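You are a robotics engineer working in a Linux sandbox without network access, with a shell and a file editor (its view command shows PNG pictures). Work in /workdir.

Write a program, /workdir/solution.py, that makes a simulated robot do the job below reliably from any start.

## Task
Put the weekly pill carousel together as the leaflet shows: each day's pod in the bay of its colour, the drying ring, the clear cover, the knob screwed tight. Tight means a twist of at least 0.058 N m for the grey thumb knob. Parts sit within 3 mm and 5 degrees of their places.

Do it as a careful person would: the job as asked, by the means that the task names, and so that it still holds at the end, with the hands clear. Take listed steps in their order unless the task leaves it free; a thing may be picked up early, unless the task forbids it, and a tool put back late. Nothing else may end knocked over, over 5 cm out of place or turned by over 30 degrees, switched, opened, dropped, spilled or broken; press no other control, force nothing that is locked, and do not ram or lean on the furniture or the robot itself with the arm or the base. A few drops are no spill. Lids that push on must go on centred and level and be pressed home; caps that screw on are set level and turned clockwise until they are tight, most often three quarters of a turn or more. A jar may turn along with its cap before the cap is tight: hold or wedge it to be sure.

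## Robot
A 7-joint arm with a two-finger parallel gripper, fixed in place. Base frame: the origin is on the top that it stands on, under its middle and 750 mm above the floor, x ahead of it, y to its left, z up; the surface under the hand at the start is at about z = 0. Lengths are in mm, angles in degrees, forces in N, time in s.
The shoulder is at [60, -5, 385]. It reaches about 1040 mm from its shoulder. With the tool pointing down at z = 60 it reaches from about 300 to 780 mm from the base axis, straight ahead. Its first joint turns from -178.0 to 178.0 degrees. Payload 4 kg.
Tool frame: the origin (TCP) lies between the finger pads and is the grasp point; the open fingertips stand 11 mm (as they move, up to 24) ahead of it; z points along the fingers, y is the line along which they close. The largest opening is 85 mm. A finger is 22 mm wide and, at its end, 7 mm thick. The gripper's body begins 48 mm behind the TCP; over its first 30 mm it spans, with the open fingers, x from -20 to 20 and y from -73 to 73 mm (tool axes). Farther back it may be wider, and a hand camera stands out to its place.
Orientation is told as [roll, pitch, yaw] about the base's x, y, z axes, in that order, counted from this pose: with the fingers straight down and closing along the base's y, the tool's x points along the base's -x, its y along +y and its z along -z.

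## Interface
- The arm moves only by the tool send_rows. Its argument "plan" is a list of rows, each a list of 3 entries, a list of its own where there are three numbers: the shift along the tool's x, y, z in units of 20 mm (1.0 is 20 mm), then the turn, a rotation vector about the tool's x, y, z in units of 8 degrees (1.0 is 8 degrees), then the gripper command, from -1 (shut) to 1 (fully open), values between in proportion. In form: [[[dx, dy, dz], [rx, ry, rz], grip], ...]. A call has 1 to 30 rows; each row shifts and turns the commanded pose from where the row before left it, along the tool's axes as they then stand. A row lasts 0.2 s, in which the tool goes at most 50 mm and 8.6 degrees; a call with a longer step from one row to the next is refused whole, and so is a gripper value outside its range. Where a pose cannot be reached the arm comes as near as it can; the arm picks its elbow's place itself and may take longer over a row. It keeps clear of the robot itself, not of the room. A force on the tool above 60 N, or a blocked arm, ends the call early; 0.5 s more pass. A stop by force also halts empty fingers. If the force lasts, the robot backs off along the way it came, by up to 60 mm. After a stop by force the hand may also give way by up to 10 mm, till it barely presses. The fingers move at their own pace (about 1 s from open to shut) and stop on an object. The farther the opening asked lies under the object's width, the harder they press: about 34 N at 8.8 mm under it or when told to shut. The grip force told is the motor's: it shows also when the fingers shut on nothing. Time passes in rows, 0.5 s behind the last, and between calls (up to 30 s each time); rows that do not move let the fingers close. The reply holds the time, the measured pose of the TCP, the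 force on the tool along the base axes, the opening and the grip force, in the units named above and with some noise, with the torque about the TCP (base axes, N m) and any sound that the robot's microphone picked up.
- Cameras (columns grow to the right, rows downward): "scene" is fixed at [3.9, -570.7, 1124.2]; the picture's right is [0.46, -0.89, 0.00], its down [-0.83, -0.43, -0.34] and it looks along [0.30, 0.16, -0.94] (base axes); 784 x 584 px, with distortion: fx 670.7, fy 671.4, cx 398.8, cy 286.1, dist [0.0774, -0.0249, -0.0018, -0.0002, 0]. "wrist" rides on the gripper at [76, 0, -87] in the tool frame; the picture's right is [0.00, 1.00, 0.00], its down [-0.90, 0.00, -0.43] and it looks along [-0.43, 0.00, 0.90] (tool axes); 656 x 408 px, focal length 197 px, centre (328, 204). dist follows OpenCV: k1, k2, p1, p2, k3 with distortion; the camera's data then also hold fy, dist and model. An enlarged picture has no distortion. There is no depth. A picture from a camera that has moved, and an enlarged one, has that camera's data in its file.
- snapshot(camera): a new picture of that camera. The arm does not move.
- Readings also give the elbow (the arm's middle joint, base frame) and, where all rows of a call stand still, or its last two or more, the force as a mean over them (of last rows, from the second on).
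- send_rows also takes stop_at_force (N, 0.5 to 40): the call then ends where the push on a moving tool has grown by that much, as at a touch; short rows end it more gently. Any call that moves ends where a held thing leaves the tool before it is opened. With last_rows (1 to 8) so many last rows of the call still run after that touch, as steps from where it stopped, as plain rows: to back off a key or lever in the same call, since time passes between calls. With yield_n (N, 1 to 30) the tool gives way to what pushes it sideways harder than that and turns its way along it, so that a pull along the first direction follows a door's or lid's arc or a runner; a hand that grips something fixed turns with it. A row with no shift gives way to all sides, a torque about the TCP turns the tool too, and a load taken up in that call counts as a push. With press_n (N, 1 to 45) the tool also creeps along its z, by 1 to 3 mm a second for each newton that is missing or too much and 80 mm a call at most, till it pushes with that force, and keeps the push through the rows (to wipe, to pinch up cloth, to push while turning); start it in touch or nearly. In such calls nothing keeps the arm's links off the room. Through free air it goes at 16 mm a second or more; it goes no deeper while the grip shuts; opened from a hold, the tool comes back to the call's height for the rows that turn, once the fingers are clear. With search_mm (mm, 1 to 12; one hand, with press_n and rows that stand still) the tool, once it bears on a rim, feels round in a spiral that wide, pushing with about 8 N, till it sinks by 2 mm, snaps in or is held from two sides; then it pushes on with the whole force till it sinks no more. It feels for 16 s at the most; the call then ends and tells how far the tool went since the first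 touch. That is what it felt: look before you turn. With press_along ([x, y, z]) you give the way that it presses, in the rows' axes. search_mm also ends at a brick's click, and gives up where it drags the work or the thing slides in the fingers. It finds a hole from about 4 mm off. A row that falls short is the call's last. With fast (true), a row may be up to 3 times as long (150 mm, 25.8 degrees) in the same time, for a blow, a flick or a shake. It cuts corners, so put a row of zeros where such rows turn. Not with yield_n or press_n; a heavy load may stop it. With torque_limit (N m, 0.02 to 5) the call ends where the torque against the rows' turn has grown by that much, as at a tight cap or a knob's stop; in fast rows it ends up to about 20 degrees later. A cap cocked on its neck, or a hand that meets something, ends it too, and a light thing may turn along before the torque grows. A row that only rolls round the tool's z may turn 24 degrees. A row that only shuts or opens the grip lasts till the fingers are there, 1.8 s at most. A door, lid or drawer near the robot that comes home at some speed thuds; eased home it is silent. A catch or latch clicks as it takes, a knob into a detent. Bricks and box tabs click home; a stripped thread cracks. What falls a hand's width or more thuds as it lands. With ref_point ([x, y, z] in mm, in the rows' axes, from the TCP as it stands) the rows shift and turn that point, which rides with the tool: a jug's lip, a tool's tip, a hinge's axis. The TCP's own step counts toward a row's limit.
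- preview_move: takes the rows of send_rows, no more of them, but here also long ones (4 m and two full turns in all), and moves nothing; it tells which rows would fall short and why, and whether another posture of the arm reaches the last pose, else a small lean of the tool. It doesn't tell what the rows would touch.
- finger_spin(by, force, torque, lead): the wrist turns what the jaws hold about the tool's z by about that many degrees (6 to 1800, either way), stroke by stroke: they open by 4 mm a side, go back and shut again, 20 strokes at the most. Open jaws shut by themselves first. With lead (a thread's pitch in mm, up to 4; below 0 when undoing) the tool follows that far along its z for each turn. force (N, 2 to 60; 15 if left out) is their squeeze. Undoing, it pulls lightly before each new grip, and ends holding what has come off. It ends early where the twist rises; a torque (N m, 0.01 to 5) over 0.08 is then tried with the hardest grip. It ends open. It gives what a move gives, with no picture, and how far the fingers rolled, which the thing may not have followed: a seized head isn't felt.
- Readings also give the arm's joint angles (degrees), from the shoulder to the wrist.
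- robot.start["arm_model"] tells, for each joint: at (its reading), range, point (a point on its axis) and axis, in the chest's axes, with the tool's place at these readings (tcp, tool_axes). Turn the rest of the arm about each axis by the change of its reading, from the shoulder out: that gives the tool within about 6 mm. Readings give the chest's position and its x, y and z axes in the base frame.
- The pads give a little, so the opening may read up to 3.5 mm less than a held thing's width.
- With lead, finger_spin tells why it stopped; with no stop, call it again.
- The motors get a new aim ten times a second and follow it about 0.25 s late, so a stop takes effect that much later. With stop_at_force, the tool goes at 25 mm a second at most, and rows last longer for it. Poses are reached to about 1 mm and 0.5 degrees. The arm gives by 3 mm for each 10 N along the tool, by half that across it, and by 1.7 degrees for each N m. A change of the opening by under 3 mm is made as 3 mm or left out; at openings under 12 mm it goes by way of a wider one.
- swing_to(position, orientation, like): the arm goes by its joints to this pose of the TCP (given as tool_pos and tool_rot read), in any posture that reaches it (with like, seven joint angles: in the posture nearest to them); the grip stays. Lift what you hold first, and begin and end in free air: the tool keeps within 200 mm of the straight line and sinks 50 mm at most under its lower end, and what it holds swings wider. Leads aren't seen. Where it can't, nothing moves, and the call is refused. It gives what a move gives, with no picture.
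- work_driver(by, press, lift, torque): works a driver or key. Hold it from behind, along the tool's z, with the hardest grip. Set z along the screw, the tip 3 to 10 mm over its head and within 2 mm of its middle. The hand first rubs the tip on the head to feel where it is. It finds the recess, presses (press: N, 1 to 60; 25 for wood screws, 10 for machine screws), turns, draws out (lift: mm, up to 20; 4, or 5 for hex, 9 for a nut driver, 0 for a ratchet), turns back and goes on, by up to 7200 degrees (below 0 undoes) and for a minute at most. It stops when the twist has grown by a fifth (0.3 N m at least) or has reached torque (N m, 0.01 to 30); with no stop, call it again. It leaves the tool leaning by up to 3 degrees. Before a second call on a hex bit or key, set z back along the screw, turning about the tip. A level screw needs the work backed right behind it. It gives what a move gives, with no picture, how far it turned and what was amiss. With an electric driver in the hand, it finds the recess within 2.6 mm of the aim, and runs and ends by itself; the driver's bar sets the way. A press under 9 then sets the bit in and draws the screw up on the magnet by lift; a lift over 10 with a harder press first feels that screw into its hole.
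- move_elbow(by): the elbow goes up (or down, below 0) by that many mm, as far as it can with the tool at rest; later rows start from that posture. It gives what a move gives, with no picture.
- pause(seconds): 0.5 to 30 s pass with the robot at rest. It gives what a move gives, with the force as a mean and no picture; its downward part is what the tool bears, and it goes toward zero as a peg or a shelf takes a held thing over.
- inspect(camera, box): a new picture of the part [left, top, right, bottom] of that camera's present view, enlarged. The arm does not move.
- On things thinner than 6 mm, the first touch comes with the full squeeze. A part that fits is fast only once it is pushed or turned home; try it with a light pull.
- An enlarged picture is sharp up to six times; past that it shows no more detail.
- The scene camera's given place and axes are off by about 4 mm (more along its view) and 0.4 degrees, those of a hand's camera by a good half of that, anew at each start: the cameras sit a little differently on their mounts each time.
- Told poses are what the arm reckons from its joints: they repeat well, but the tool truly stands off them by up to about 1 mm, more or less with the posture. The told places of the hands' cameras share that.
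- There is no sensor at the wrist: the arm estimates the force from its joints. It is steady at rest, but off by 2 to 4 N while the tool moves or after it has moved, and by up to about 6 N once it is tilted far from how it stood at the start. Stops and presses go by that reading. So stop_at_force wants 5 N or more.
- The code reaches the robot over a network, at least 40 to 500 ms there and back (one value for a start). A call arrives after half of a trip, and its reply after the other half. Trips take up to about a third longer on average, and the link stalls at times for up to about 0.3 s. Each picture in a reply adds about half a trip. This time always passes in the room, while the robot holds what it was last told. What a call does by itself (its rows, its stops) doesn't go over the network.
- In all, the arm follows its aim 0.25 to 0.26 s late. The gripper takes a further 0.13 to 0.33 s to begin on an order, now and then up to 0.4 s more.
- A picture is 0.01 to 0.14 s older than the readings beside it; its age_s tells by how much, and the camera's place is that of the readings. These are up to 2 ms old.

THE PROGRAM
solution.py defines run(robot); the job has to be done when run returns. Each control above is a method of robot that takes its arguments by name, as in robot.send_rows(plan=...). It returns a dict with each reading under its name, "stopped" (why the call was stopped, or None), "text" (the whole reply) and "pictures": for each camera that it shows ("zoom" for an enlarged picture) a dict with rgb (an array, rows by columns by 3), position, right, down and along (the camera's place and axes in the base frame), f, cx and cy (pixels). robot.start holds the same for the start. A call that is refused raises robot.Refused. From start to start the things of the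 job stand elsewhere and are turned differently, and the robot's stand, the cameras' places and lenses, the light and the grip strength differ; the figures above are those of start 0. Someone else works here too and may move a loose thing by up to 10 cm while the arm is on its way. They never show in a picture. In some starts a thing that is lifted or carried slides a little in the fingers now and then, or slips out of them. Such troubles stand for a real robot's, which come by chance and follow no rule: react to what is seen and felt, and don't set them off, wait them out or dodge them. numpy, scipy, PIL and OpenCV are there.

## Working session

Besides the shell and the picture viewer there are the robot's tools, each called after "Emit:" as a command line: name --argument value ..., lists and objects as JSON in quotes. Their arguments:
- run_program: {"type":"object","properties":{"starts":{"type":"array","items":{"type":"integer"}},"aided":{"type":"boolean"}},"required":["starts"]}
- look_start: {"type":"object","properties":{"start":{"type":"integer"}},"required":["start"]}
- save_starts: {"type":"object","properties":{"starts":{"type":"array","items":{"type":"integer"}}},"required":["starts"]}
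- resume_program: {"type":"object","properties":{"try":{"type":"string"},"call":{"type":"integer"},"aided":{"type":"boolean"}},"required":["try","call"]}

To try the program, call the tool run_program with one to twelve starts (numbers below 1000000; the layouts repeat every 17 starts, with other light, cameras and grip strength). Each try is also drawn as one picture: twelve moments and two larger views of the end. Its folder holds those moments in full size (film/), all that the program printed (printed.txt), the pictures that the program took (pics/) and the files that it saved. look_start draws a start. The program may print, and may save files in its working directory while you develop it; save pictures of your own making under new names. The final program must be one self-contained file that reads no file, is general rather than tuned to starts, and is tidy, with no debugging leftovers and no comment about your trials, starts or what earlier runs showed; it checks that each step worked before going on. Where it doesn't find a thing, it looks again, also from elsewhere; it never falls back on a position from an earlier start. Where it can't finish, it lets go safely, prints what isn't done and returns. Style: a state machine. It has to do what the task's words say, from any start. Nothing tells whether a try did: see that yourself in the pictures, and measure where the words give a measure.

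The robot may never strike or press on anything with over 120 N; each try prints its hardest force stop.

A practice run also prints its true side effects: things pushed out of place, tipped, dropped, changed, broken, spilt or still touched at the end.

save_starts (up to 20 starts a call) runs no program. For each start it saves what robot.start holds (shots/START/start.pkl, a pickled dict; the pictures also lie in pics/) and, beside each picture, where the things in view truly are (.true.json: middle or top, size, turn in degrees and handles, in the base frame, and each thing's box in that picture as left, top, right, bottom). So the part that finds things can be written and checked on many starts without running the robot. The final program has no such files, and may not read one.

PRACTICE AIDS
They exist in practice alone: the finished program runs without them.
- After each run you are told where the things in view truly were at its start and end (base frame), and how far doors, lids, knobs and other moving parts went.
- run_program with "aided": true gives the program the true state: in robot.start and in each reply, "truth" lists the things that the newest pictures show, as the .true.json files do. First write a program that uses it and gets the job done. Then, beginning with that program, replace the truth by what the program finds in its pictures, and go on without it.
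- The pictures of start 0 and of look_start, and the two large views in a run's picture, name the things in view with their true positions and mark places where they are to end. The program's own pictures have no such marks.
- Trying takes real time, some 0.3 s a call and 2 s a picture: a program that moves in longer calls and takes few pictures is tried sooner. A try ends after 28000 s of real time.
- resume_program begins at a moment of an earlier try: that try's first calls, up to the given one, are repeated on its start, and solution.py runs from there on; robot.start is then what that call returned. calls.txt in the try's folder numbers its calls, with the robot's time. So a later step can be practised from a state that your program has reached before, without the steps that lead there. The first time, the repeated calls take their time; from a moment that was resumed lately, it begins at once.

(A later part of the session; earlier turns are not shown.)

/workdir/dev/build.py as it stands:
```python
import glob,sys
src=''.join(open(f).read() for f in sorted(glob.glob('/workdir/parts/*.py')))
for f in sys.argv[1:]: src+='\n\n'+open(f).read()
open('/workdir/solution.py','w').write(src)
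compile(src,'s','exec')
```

```bash
cd /workdir; cat parts/70_arm.py parts/85_plan.py
```

```text
# ----------------------------------------------------------------------------
# Planning and making moves
# ----------------------------------------------------------------------------

CAMERA = np.array([76.0, 0.0, -87.0])


def between(start, goal, shares):
    """Poses on the straight way from one pose to another."""
    spin = Rotation.from_rotvec(np.outer(shares, rotation_vector(start[:3, :3].T @ goal[:3, :3])), degrees=True)
    return pose(start[:3, :3] @ spin.as_matrix(), start[:3, 3] + np.outer(shares, goal[:3, 3] - start[:3, 3]))


class Space:
    """The room that a hand of the given balls, and the arm behind it, have among solids."""

    SWIVELS = np.array([0, 20, -20, 40, -40, 65, -65, 90, -90], float)

    def __init__(self, kinematics, solids, balls):
        self.kinematics, self.solids, self.balls = kinematics, solids, balls

    def hand_gap(self, poses):
        return clearance(carried(poses, self.balls), self.balls[:, 3], self.solids + STAND + MAST)

    def gap(self, postures):
        tools, joints, _ = self.kinematics.forward(postures)
        return np.minimum(self.hand_gap(tools), clearance(*arm_balls(joints), self.solids + MAST))

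    def postures(self, goals, swivels=SWIVELS):
        """Free postures for the goals: the goal's index, the posture and how awkward it is."""
        free = np.flatnonzero(self.hand_gap(goals) > 0)
        index, swivel, flip = (a.ravel() for a in np.meshgrid(free, swivels, [False, True], indexing="ij"))
        if len(index) == 0:
            return index, np.zeros((0, 7)), np.zeros(0)
        q, good = self.kinematics.solve(goals[index], swivel, flip)
        index, swivel, q = index[good], swivel[good], q[good]
        room = clearance(*arm_balls(self.kinematics.forward(q)[1]), self.solids + MAST, 40.0)
        awkward = (0.5 * abs(swivel) + 0.2 * abs(q[:, 4]) + (40 - room)
                   + 3 * np.maximum(0, 15 - abs(q[:, 5])) + 3 * np.maximum(0, 10 - self.kinematics.slack(q)))
        return index[room > 3], q[room > 3], awkward[room > 3]

    def glide(self, postures, starts, goals):
        """Postures after straight moves that keep the tool's turn, and which of them go smoothly."""
        good = np.ones(len(postures), bool)
        steps = int(np.linalg.norm(goals[:, :3, 3] - starts[:, :3, 3], axis=1).max(initial=0) / 12) + 1
        for share in np.arange(1, steps + 1) / steps:
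            onward, reached = self.kinematics.follow(postures, starts + share * (goals - starts), 2)
            good &= reached & (abs(onward - postures).max(1) < 14) & (self.gap(onward) > 0)
            postures = onward
        return postures, good

    def route(self, start, goal, effort=30):
        """Postures to pass on the way to the goal, or None. Ways are tested only once they look shortest."""
        nodes = [start, goal]
        for end in (start, goal):
            tool = self.kinematics.forward(end)[0]
            out = unit((tool[0, :3, 3] - self.kinematics.shoulder) * [1, 1, 0])
            for step in (25 * Z, 20 * Z - 25 * out, 20 * Z + 20 * out, -40 * out):
                q, reached = end, True
                for count in range(1, 7):
                    q, fine = self.kinematics.follow(q, shift(count * step) @ tool, 3)
                    reached &= fine[0]
                    if reached and count % 2 == 0:
                        nodes.append(q[0])
            ready = np.array([heading(out), 25, 0, 100, 0, 55, end[6]])
            nodes += [end + share * (ready - end) for share in (0.2, 0.5, 1.0)]
        dice, nodes = np.random.default_rng(effort), np.array(nodes)
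        first, second = nodes[dice.integers(len(nodes), size=(2, effort))]
        mixed = np.where(dice.random((effort, 7)) < 0.5, first, second) + dice.normal(0, 10, (effort, 7))
        nodes = np.vstack([nodes, mixed[self.kinematics.slack(mixed) > 0]])
        gaps = self.gap(nodes)
        nodes = nodes[(gaps > 3) | (np.arange(len(nodes)) < 2)]
        apart = abs(nodes[:, None] - nodes)
        cost = apart.max(2) + 0.4 * np.linalg.norm(apart[..., :6], axis=2) + 15
        tested = np.zeros(cost.shape, bool)
        for _ in range(8 * effort):
            before = dijkstra(cost, indices=0, return_predecessors=True)[1]
            path = [1]
            while path[0] > 0:
                path.insert(0, before[path[0]])
            if path[0] < 0:
                return None
            untested = [leg for leg in zip(path, path[1:]) if not tested[leg]]
            if not untested:
                return nodes[path[1:]]
            for a, b in untested:
                count = int(apart[a, b] @ [14, 14, 9, 10, 5, 6, 2] / 14) + 3
                needed = np.zeros(count) if a else np.minimum(0, gaps[0] - 1 + np.arange(count))
                tested[a, b] = tested[b, a] = True
                if (self.gap(np.linspace(nodes[a], nodes[b], count)) < needed).any():
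                    cost[a, b] = cost[b, a] = np.inf
        return None


class Arm:
    """The robot's controls, in terms of poses."""

    def __init__(self, robot):
        self.robot, self.reading = robot, robot.start
        self.kinematics = Kinematics(robot.start)
        self.aim, self.opening = self.tool, FULL_OPENING

    @property
    def tool(self):
        spin = Rotation.from_euler("xyz", self.reading["tool_rot"], degrees=True)
        return pose(spin.as_matrix() @ FINGERS_DOWN, self.reading["tool_pos"])

    @property
    def posture(self):
        return np.array(self.reading["joint angles"], float)

    @property
    def width(self):
        return self.reading["width"]

    def call(self, control, aim=None, **arguments):
        """Work a control that leaves the tool aimed at 'aim'; False if it was refused or stopped."""
        try:
            self.reading = getattr(self.robot, control)(**arguments)
        except self.robot.Refused:
            return False
        done = not self.reading["stopped"] and (aim is None or gap(aim, self.tool)[0] < 6)
        self.aim = aim if done and aim is not None else self.tool
        return done

    def swing(self, posture, goal=None):
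        """Go by the joints to a posture, in stages if the tool would stray far from the straight line."""
        tools = self.kinematics.forward(np.linspace(self.posture, posture, 13))[0]
        track = tools[:, :3, 3]
        stray = np.linalg.norm(track - np.linspace(track[0], track[-1], 13), axis=1).max()
        sag = track[[0, -1], 2].min() - track[:, 2].min()
        if stray > 140 or sag > 35:
            return self.swing((self.posture + posture) / 2) and self.swing(posture, goal)
        goal = tools[-1] if goal is None else goal
        orientation = Rotation.from_matrix(goal[:3, :3] @ FINGERS_DOWN).as_euler("xyz", degrees=True)
        return self.call("swing_to", goal, position=goal[:3, 3].tolist(), orientation=orientation.tolist(),
                         like=posture.tolist())

    def travel(self, space, posture, goal):
        """Go round all obstacles to a pose, arriving in the given posture."""
        for effort in (20, 80):
            way = space.route(self.posture, posture, effort)
            if way is not None:
                return all(self.swing(q) for q in way[:-1]) and self.swing(posture, goal)
        return False

    def row(self, step=np.eye(4)):
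        return [(step[:3, 3] / 20).tolist(), (rotation_vector(step[:3, :3]) / 8).tolist(),
                2 * self.opening / FULL_OPENING - 1]

    def slide(self, goal, pace=10.0, **stops):
        """Go straight to a pose, by 'pace' mm a row."""
        distance, angle = gap(self.aim, goal)
        count = int(min(29, max(distance / pace, angle / 4))) + 1
        stages = between(self.aim, goal, np.linspace(0, 1, count + 1))
        return self.call("send_rows", goal, plan=[self.row(s) for s in inverse(stages[:-1]) @ stages[1:]], **stops)

    def grip(self, opening):
        self.opening = float(np.clip(opening, 0, FULL_OPENING))
        return self.call("send_rows", self.aim, plan=[self.row()] * 2)

    @property
    def holding(self):
        return self.width > self.opening + 1 and self.reading["finger_force"] > 8

    def seize(self, width):
        """Close gently on a thing of about that width."""
        for squeeze in (3.5, 7.0):
            self.grip(width - squeeze)
            if self.holding:
                break
        return self.holding and self.width < width + 3

    def spin(self, degrees, torque, lead):
        """Turn what is between the fingers: how far they rolled and whether the twist reached that torque."""
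        earlier = self.reading
        self.call("finger_spin", by=degrees, force=20, torque=torque, lead=lead)
        if self.reading is earlier:
            return 0.0, False
        self.opening = self.width - 5 * (self.reading["finger_force"] > 8)
        return self.reading.get("fingers rolled", 0.0), "torque" in (self.reading["stopped"] or "")


# ----------------------------------------------------------------------------
# Planning how to take a part and how to put it down
# ----------------------------------------------------------------------------

TILTS = (0, 15, -15, 30, -30, 44, -44, 57, -57)
RELEASE = 6.0
LIFT = 50.0
TIPPING = 52.0


@dataclass(eq=False)
class Visit:
    """A straight way in to the tool pose 'at' from the pose 'before', which is reached in 'posture'."""

    before: np.ndarray
    posture: np.ndarray
    at: np.ndarray
    cost: float
    opening: float = FULL_OPENING
    onward: np.ndarray = None


def side_holds(part):
    """Holds from above, or from below if it is upside down: the fingers close level with the part."""
    shape, found = part.shape, []
    spins = range(0, 360, 15 if shape.round else 180)
    for (rank, grip), spin, tilt, floor in itertools.product(enumerate(shape.grips), spins, TILTS, shape.floors):
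        angle, x, y, width = grip
        R = turn(Z, angle + spin - 90) @ turn(Y, tilt) @ FINGERS_DOWN
        touch = (floor - 8 * (rank > 0)) - 7 * R[2, 2] + PAD_HALF_WIDTH * abs(R[2, 0])
        if touch >= shape.height:
            continue
        tool = pose(R, [x, y, touch] - (fingertip(width) - 7) * R[:, 2])
        cost = 0.8 * abs(tilt) + 3 * abs(shape.height - 6 - touch) * (rank == 0) + 8 * rank
        if part.frame[2, 2] > -0.5:
            suits = rank == 0 and part.frame[2, 2] > 0.7 and (tilt == 0 or shape is not KNOB)
            found.append(Hold(part, tool, width, cost, Z, suits))
        elif abs(tilt) >= 30:
            found.append(Hold(part, shape.flip @ tool, width, cost, unit(R[:, 2] * [-1, 1, 0])))
        else:
            found.append(Hold(part, shape.flip @ tool, width, cost + 200, -Z))
    return found


def end_holds(part):
    """Holds by the two ends, for a part on its side. It is set down leaning so far that it tips upright."""
    shape, found = part.shape, []
    solid = shape.handle.solid(pose())
    for out, way in itertools.product(compass(np.arange(0.0, 360.0, 15.0)), (Z, -Z)):
        rim = 1 / (solid.normals @ out[:2] / solid.offsets).max()
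        tip = shape.middle + max(rim - 13, 4) * out
        tool = pose(np.column_stack([np.cross(out, way), way, -out]), tip + fingertip(shape.height) * out)
        found.append(Hold(part, tool, shape.height, 0.8 * angle_between(out, part.frame[2, :3]),
                          unit(out + np.tan(np.radians(TIPPING)) * Z)))
    return found


def upward(tools):
    """The steepest way up along the faces of the pads."""
    return unit(Z - tools[:, 2, 1:2] * tools[:, :3, 1])


def pick_ups(work, part, candidates):
    """For the holds that the arm can take: (hold, visit), the most convenient first."""
    found = []
    for width, spare in itertools.product({hold.width for hold in candidates}, (22, 10)):
        group = [hold for hold in candidates if hold.width == width]
        at = part.frame @ np.array([hold.tool for hold in group])
        before, lifted = shift(55 * unit(upward(at) - at[:, :3, 2])) @ at, shift(LIFT * Z) @ at
        opening = min(FULL_OPENING, width + spare)
        shut, opened = (work.space(hand_balls(w), part, close=True) for w in (width, opening))
        roomy = work.space(hand_balls(opening))
        usable = np.flatnonzero((shut.hand_gap(at) > 0) & (roomy.hand_gap(before) > 0))
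        index, postures, awkward = opened.postures(at[usable])
        index = usable[index]
        cost = (np.array([hold.cost for hold in group])[index] + awkward + 25 * (spare < 20)
                + 100 * abs(at[index, 2, 1]) + 4 * np.maximum(0, 6 - opened.hand_gap(at)[index]))
        order = np.argsort(cost)
        keep = order[[np.sum(index[order[:n]] == index[k]) < 3 for n, k in enumerate(order)]] if len(order) else order
        index, postures, cost = index[keep], postures[keep], cost[keep]
        early, can_enter = opened.glide(postures, at[index], before[index])
        late, can_lift = shut.glide(postures, at[index], lifted[index])
        for k in np.flatnonzero(can_enter & can_lift & (roomy.gap(early) > 0)):
            i = index[k]
            found.append((group[i], Visit(before[i], early[k], at[i], cost[k], opening, late[k])))
    return sorted(found, key=lambda entry: entry[1].cost)


def put_downs(work, hold, targets, posture, guided=0.0, costs=0.0):
    """Visits that bring the held part to one of the target poses, the most convenient first.

    Where the hand has no room, the visit ends up to 'guided' mm over the target.
    """
    opened = work.space(hand_balls(hold.width + RELEASE), hold.part, close=True)
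    shut = work.space(hand_balls(hold.width), hold.part, close=True)
    roomy = work.space(hold.balls(), hold.part)
    tools = targets @ hold.tool
    low, high = np.full((2, len(tools)), np.inf)
    for rise in np.arange(guided, -1, -1.0):
        raised = shift(rise * Z) @ tools
        low[(opened.hand_gap(raised) > 0) & (shut.hand_gap(raised) > 0)] = rise
    for rise in np.arange(110.0, 45.0, -10.0):
        high[roomy.hand_gap(shift(rise * upward(tools)) @ tools) > 4] = rise
    usable = np.flatnonzero(np.isfinite(low + high))
    low, high, costs = low[usable, None], high[usable, None], np.broadcast_to(costs, len(tools))[usable]
    at, before = shift(low * Z) @ tools[usable], shift(high * upward(tools[usable])) @ tools[usable]
    index, postures, awkward = opened.postures(at)
    cost = costs[index] + 2 * low[index, 0] + awkward + 0.2 * abs(postures - posture).max(1)
    keep = np.argsort(cost)[:40]
    index, cost = index[keep], cost[keep]
    early, smooth = shut.glide(postures[keep], at[index], before[index])
    return [Visit(before[index[k]], early[k], at[index[k]], cost[k])
            for k in np.flatnonzero(smooth & (roomy.gap(early) > 0))]


def seatings(work, hold, posture):
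    """Visits that put the held part in its place."""
    shape = hold.part.shape
    spins = pose(turn(Z, np.arange(0.0, 360.0, 15 if shape.round else 360)))
    return put_downs(work, hold, work.base_frame @ hold.part.seat @ spins, posture, shape.guided)


def restings(work, hold, posture):
    """Visits that set the held part down on the bare desk, within easy reach."""
    shape = hold.part.shape
    spots = work.free_spots(np.linalg.norm(shape.corners[:, :2], axis=1).max())
    here = work.kinematics.forward(posture)[0][0, :3, 3]
    reach = np.linalg.norm((spots - work.kinematics.shoulder)[:, :2], axis=1)
    room = clearance(spots[:, None] + 100 * Z, np.zeros(1), work.furniture + STAND, 160.0)
    costs = np.maximum(0, abs(reach - 490) - 130) + 160 - room + 0.1 * np.linalg.norm(spots - here, axis=1)
    chosen = []
    for k in np.argsort(costs):
        if len(chosen) < 6 and all(np.linalg.norm(spots[k] - spots[other]) > 60 for other in chosen):
            chosen.append(k)
    yaws = np.arange(0.0, 360.0, 20.0)
    depth = ((shape.middle - shape.corners) @ hold.up).max()
    lying = pose(align(hold.up, Z), depth * Z) @ shift(-shape.middle)
    targets = pose(turn(Z, yaws), spots[chosen, None]).reshape(-1, 4, 4) @ lying
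    return put_downs(work, hold, targets, posture, 8, np.repeat(costs[chosen], len(yaws)))


def plan_transfers(work, part, posture):
    """Ways to take the part, best first: such that it can go straight to its place or else be taken anew."""
    candidates = side_holds(part) + (end_holds(part) if abs(part.frame[2, 2]) < 0.75 else [])
    for group, onward in (([hold for hold in candidates if hold.for_assembly], seatings), (candidates, restings)):
        plans, known = [], {}
        for hold, visit in pick_ups(work, part, group):
            kind = tuple(hold.tool[2].round(3)) if part.shape.round else hold
            if kind not in known and len(plans) < 40:
                known[kind] = onward(work, hold, visit.onward)
            if known.get(kind):
                second = min(other.cost + 0.2 * abs(other.posture - visit.onward).max() for other in known[kind])
                plans.append((visit.cost + second + 0.1 * abs(visit.posture - posture).max(), hold, visit))
        for _, hold, visit in sorted(plans, key=lambda plan: plan[0])[:6]:
            yield hold, visit
```

```bash
cd /workdir; cat dev/x_log.py dev/pv.py dev/sh.sh dev/res.py; grep -n "confirm" runs/020_start104/log.txt | head -30
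```

```text
import pickle,time,traceback,functools
np.set_printoptions(precision=1,suppress=True,linewidth=200)
_log=open('log.txt','w');_T={};_A=[None]
def P(*a): print(*a,file=_log,flush=True)
def _tn(part): return {'the drying ring':'drying ring','the cover':'clear cover','the knob':'grey thumb knob'}.get(part.name,part.name.lower().replace("'s",""))
def _err(part,f):
    t=_T.get(_tn(part));c=apply(f,part.shape.height/2*Z);s=f"c{c} yaw{heading(f[:3,0]):.0f} tilt{angle_between(f[:3,2],Z):.1f}"
    return s+(f" ERR{c-t['centre']} tyaw{t['yaw']} ttilt{t['tilt']}" if t else '')
def _wrap(cls,name,after):
    f=getattr(cls,name)
    @functools.wraps(f)
    def g(s,*a,**k):
        r=f(s,*a,**k);m=after(s,r,*a,**k)
        if m: P('   ',m)
        return r
    setattr(cls,name,g)
_Q=[];_fit=fit;_settle=settle
def settle(*a,**k):
    n=len(_Q);r=_settle(*a,**k);del _Q[n:];_Q.append(r[1]);return r
def fit(*a,**k):
    r=_fit(*a,**k);_Q.append(r[1] if len(a)<4 or a[3][-1]!=10 else support(a[0],r[0],a[2],.8));return r
def _q():
    s=f"q{max(_Q,default=0):.2f}/{len(_Q)} pic{_N[0]}";_Q.clear();return s
_N=[0]
_wrap(Eyes,'examine',lambda s,r,w,p,parts,*a,**k:f"examine {p} -> {r[1].name+' '+_err(r[1],r[3]) if r[1] else None} {r[2]:.2f} {_q()}")
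_wrap(Eyes,'measure',lambda s,r,p:f"measure {r} {_err(p,p.frame) if p.frame is not None else ''} {_q()}")
_wrap(Eyes,'confirm',lambda s,r,p,*a:f"confirm {r} {_q()}")
_wrap(Eyes,'in_hand',lambda s,r,w:f"in_hand {r} {_err(s.work.hold.part,s.arm.tool@inverse(s.work.hold.tool))} hold{s.work.hold.tool[:3,3]} {angle_between(s.work.hold.tool[:3,2],-Z):.1f} {_q()}")
_wrap(Eyes,'sight_base',lambda s,r,*a,**k:f"base {None if r[1] is None else (r[1][:3,3],round(float(heading(r[1][:3,0]))+90,1))} {_q()}"+(f" true{_T['pill carousel base']['centre'][:2]}{_T['pill carousel base']['yaw']}" if 'pill carousel base' in _T else ''))
_wrap(Eyes,'calibrate',lambda s,r,*a:f"calibrate {r} {s.mount[:3,3]} {rotation_vector(s.mount[:3,:3])*10}/10 white{s.white*100}")
_wrap(Eyes,'locate_desk',lambda s,r,*a:f"desk {r} {s.work.desk[:2,3]} {heading(s.work.desk[:3,0]):.1f} {_q()}")
_wrap(Workplace,'seated',lambda s,r,p,f,*a:None if np.linalg.norm((f-s.base_frame@p.seat)[:3,3])>25 else f"seated {r} {apply(inverse(s.base_frame@p.seat)@f,p.shape.middle)-p.shape.middle} {rotation_vector((inverse(s.base_frame@p.seat)@f)[:3,:3])} {_q()} {_T.get(_tn(p),{}).get('centre')} {_T.get(_tn(p),{}).get('tilt')}")
_wrap(Arm,'travel',lambda s,r,sp,q,g:None if r else f"TRAVEL FAILED to {g[:3,3]} {q}")
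class _R:
    def __init__(s,r): s.r=r;s.start=r.start;s.Refused=r.Refused;s.n=0
    def __getattr__(s,n):
        def f(**k):
            s.n+=1
            try: r=getattr(s.r,n)(**k)
            except s.Refused as e: P('    REFUSED',n,e);raise
            _T.update({t['name']:t for t in r.get('truth') or []})
            if r.get('pictures'): _N[0]+=1
            if n not in('snapshot','inspect') and (r['stopped'] or n not in('swing_to','send_rows') or len(k)>1 and n=='send_rows' or 'sound' in r['text'] or 'heard' in r['text']):
                P(f"    #{s.n} {n} { {a:b for a,b in k.items() if a not in('plan','like','orientation')} } pos{r['tool_pos']} F{r['contact_force']} M{r['torque']} w{r['width']} STOP {'None' if 'twist' in (r['stopped'] or '') else r['stopped']}",*( [r.get('fingers rolled')] if n=='finger_spin' else [l for l in r['text'].split('\n') if 'sound' in l or 'heard' in l]))
            return r
        return f
def _state(name):
    f=getattr(Assembly,name)
    @functools.wraps(f)
    def g(s):
        P(f"[{s.arm.reading['clock']:.0f}s cpu{time.process_time():.0f} #{s.arm.robot.n}] {name} {s.part.name if s.part else ''} w{s.arm.width} f{s.arm.reading['finger_force']}")
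        r=f(s)
        if name=='approach' and s.visit: P(f"    hold w{s.planned_hold.width} asm{s.planned_hold.for_assembly} tilt{angle_between(s.planned_hold.tool[:3,2],-Z):.0f} open{s.visit.opening} cost{s.visit.cost:.0f} q{s.visit.posture.round()}")
        if name in('next_part','find_parts') :
            w=s.work;pickle.dump(dict(fallen=[p.fallen for p in w.parts],desk=w.desk,base=w.base_frame,mount=s.eyes.mount,white=s.eyes.white,maps=(w.wood,w.clutter,w.weight),pods=w.base.pods,parts=[(p.frame,p.fitted) for p in w.parts]),open(f'state{s.arm.robot.n}.pkl','wb'))
        return r
    setattr(Assembly,name,g)
import inspect as _i
for _n,_f in list(vars(Assembly).items()):
    if callable(_f) and len(_i.signature(_f).parameters)==1 and _n not in('run','lower_and_let_go','centre_on_knob','let_go'): _state(_n)
_run=run
def run(robot):
    try: _run(_R(robot))
    except Exception: P(traceback.format_exc());print('CRASH')
import sys
from common import *
run=sys.argv[1];fs=sorted(glob.glob(f'/workdir/runs/{run}/pics/*.png'),key=lambda f:int(f.split('/')[-1].split('_')[0]))[1:]
ims=[]
for n in sys.argv[2:]:
    im=cv2.imread(fs[int(n)]);k=min(440/im.shape[1],330/im.shape[0]);im=cv2.resize(show(im[:,:,::-1]),None,fx=k,fy=k,interpolation=cv2.INTER_AREA);cv2.putText(im,n,(2,14),0,.5,(0,255,255));ims.append(im)
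sheet(ims,min(3,len(ims)))
#!/bin/bash
# sh.sh RUN RANGE : short view of a log
sed -n "$2p" /workdir/runs/$1/log.txt | sed -E "s/ +/ /g; s/; the commanded.*measured one//; s/the force on the tool changed.*/force/; s/\{'position[^}]*\}//; s/\[ /[/g; s/\.0([],) ])/\1/g" | cut -c1-${3:-175}
# build a solution that resumes from the state saved at a call: res.py RUN CALL [extra dev files]
import sys,base64,pickle,zlib,os
from common import start
run,n=sys.argv[1:3]
st=pickle.load(open(f'/workdir/runs/{run}/state{n}.pkl','rb'));s=start(int(run.split('start')[1])%17)
st['start']={k:s[k] for k in('arm_model','chest axes','chest position')}
open('/workdir/dev/x_res.py','w').write(f'''
import base64,zlib
_st=pickle.loads(zlib.decompress(base64.b64decode({base64.b64encode(zlib.compress(pickle.dumps(st)))!r})))
_K=Kinematics.__init__
Kinematics.__init__=lambda s,start:_K(s,start if 'arm_model' in start else _st['start'])
def _fd(s):
    w=s.work;w.set_desk(_st['desk']);w.base_frame=_st['base'];w.wood,w.clutter,w.weight=_st['maps'];w.base.pods=_st['pods'];s.eyes.mount=_st['mount'];s.eyes.white=_st['white']
    for p,(f,ft) in zip(w.parts,_st['parts']): p.frame,p.fitted,p.certainty=f,ft,.9
    return s.next_part
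Assembly.find_desk=_fd
''')
os.system('cd /workdir; python3 dev/build.py dev/x_log.py dev/x_res.py '+' '.join(sys.argv[3:]))
27:    confirm True q1.00/1 pic45
31:    confirm True q1.00/1 pic47
51:    confirm True q0.97/1 pic67
55:    confirm True q0.96/1 pic69
76:    confirm True q1.00/1 pic90
80:    confirm True q0.98/1 pic92
101:    confirm False q0.04/1 pic113
110:    confirm True q0.98/1 pic121
114:    confirm True q1.00/1 pic123
134:    confirm True q1.00/1 pic143
138:    confirm True q1.00/1 pic145
158:    confirm True q0.98/1 pic165
162:    confirm False q0.03/1 pic167
168:    confirm True q0.98/1 pic173
172:    confirm False q0.00/1 pic175
178:    confirm True q0.98/1 pic181
182:    confirm False q0.03/1 pic183
188:    confirm True q0.96/1 pic189
192:    confirm False q0.00/1 pic191
198:    confirm True q1.00/1 pic197
202:    confirm False q0.00/1 pic199
208:    confirm True q1.00/1 pic205
212:    confirm False q0.00/1 pic207
218:    confirm True q1.00/1 pic213
222:    confirm False q0.00/1 pic215
228:    confirm True q1.00/1 pic221
232:    confirm False q0.03/1 pic223
238:    confirm True q1.00/1 pic229
242:    confirm False q0.05/1 pic231
248:    confirm True q1.00/1 pic237
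```

```bash
cd /workdir; dev/sh.sh 020_start104 '95,112'; dev/sh.sh 020_start104 '152,170'; cd dev; python3 pv.py 020_start104 112 113 164 165 166 167
```

```text
[234s cpu46 #179] measure Sunday's pod w84.7 f0.0
 examine [250.9 67.5 25. ] -> None 0.00 q0.34/4 pic108
 examine [219.2 -18.2 17.4] -> Sunday's pod c[218.7 -18.2 17.1] yaw175 tilt0.4 ERR[0.7 -0.2 0.1] tyaw175 ttilt0 0.95 q0.95/1 pic109
 examine [218.7 -18.2 17.1] -> Sunday's pod c[218.3 -18.2 17.2] yaw175 tilt0.4 ERR[0.3 -0.2 0.2] tyaw175 ttilt0 0.87 q0.87/1 pic111
 measure True c[218.4 -18.1 16.5] yaw175 tilt0.3 ERR[0.4 -0.1 -0.5] tyaw175 ttilt0 q0.92/1 pic111
[245s cpu48 #187] approach Sunday's pod w84.7 f0.0
 confirm False q0.04/1 pic113
 hold w46 asmTrue tilt44 open68 cost56 q[46. 56. -7. 135. 48. 39. -18.]
[254s cpu49 #192] measure Sunday's pod w67.9 f0.1
 examine [191.4 39.4 25. ] -> Sunday's pod c[190.8 42.3 17.2] yaw171 tilt0.4 ERR[0.8 -0.7 0.2] tyaw171 ttilt0 0.94 q0.94/1 pic115
 examine [250.9 67.5 25. ] -> None 0.00 q0.34/4 pic116
 examine [190.8 42.3 17.2] -> Sunday's pod c[190.7 42.3 17.2] yaw171 tilt0.4 ERR[0.7 -0.7 0.2] tyaw171 ttilt0 0.95 q0.95/1 pic117
 examine [190.7 42.3 17.2] -> Sunday's pod c[190.9 42.5 17.4] yaw171 tilt0.5 ERR[0.9 -0.5 0.4] tyaw171 ttilt0 0.95 q0.95/1 pic119
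 measure True c[190.7 42.4 17. ] yaw171 tilt0.5 ERR[0.7 -0.6 0. ] tyaw171 ttilt0 q0.95/1 pic119
[265s cpu52 #201] approach Sunday's pod w84.7 f0.1
 confirm True q0.98/1 pic121
 hold w46 asmTrue tilt44 open68 cost71 q[76. 57. 24. 128. -4. 39. -150.]
[271s cpu52 #205] grasp Sunday's pod w67.9 f0.1
[362s cpu63 #275] next_part Saturday's pod w84.7 f0.0
[362s cpu63 #275] measure Friday's pod w84.7 f0.0
 examine [604.1 134.3 17.9] -> Friday's pod c[604. 134.7 17.9] yaw133 tilt0.2 ERR[-0. -0.3 0.9] tyaw133 ttilt0 0.98 q0.98/1 pic161
 examine [604. 134.7 17.9] -> Friday's pod c[603.9 134.8 17.7] yaw133 tilt0.5 ERR[-0.1 -0.2 0.7] tyaw133 ttilt0 0.86 q0.86/1 pic163
 measure True c[603.9 134.8 17.5] yaw133 tilt0.1 ERR[-0.1 -0.2 0.5] tyaw133 ttilt0 q0.90/1 pic163
[371s cpu65 #283] approach Friday's pod w84.7 f0.0
 confirm True q0.98/1 pic165
 hold w46 asmTrue tilt0 open68 cost0 q[14. 54. -0. 82. 0. 44. 29.]
[378s cpu66 #287] grasp Friday's pod w67.9 f0.0
 #288 send_rows {'stop_at_force': 8.0} pos[604.4, 134.8, 43.1] F[-0.3, 0.8, 1.2] M[-0.25, -0.05, 0.14] w67.9 STOP None
 confirm False q0.03/1 pic167
[383s cpu66 #291] measure Friday's pod w67.9 f0.0
 examine [603.9 134.8 17.5] -> Friday's pod c[604.4 135.1 17.8] yaw133 tilt0.4 ERR[0.4 0.1 0.8] tyaw133 ttilt0 0.96 q0.96/1 pic169
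 examine [604.4 135.1 17.8] -> Friday's pod c[604. 135. 18.1] yaw133 tilt0.5 ERR[-0. 0. 1.1] tyaw133 ttilt0 0.87 q0.87/1 pic171
 measure True c[604.1 135.1 17.2] yaw133 tilt0.1 ERR[0.1 0.1 0.2] tyaw133 ttilt0 q0.90/1 pic171
[391s cpu68 #298] approach Friday's pod w84.7 f0.1
 confirm True q0.98/1 pic173
 hold w46 asmTrue tilt0 open68 cost0 q[14. 54. -0. 81. 0. 45. 29.]
[397s cpu68 #302] grasp Friday's pod w67.9 f0.1
```

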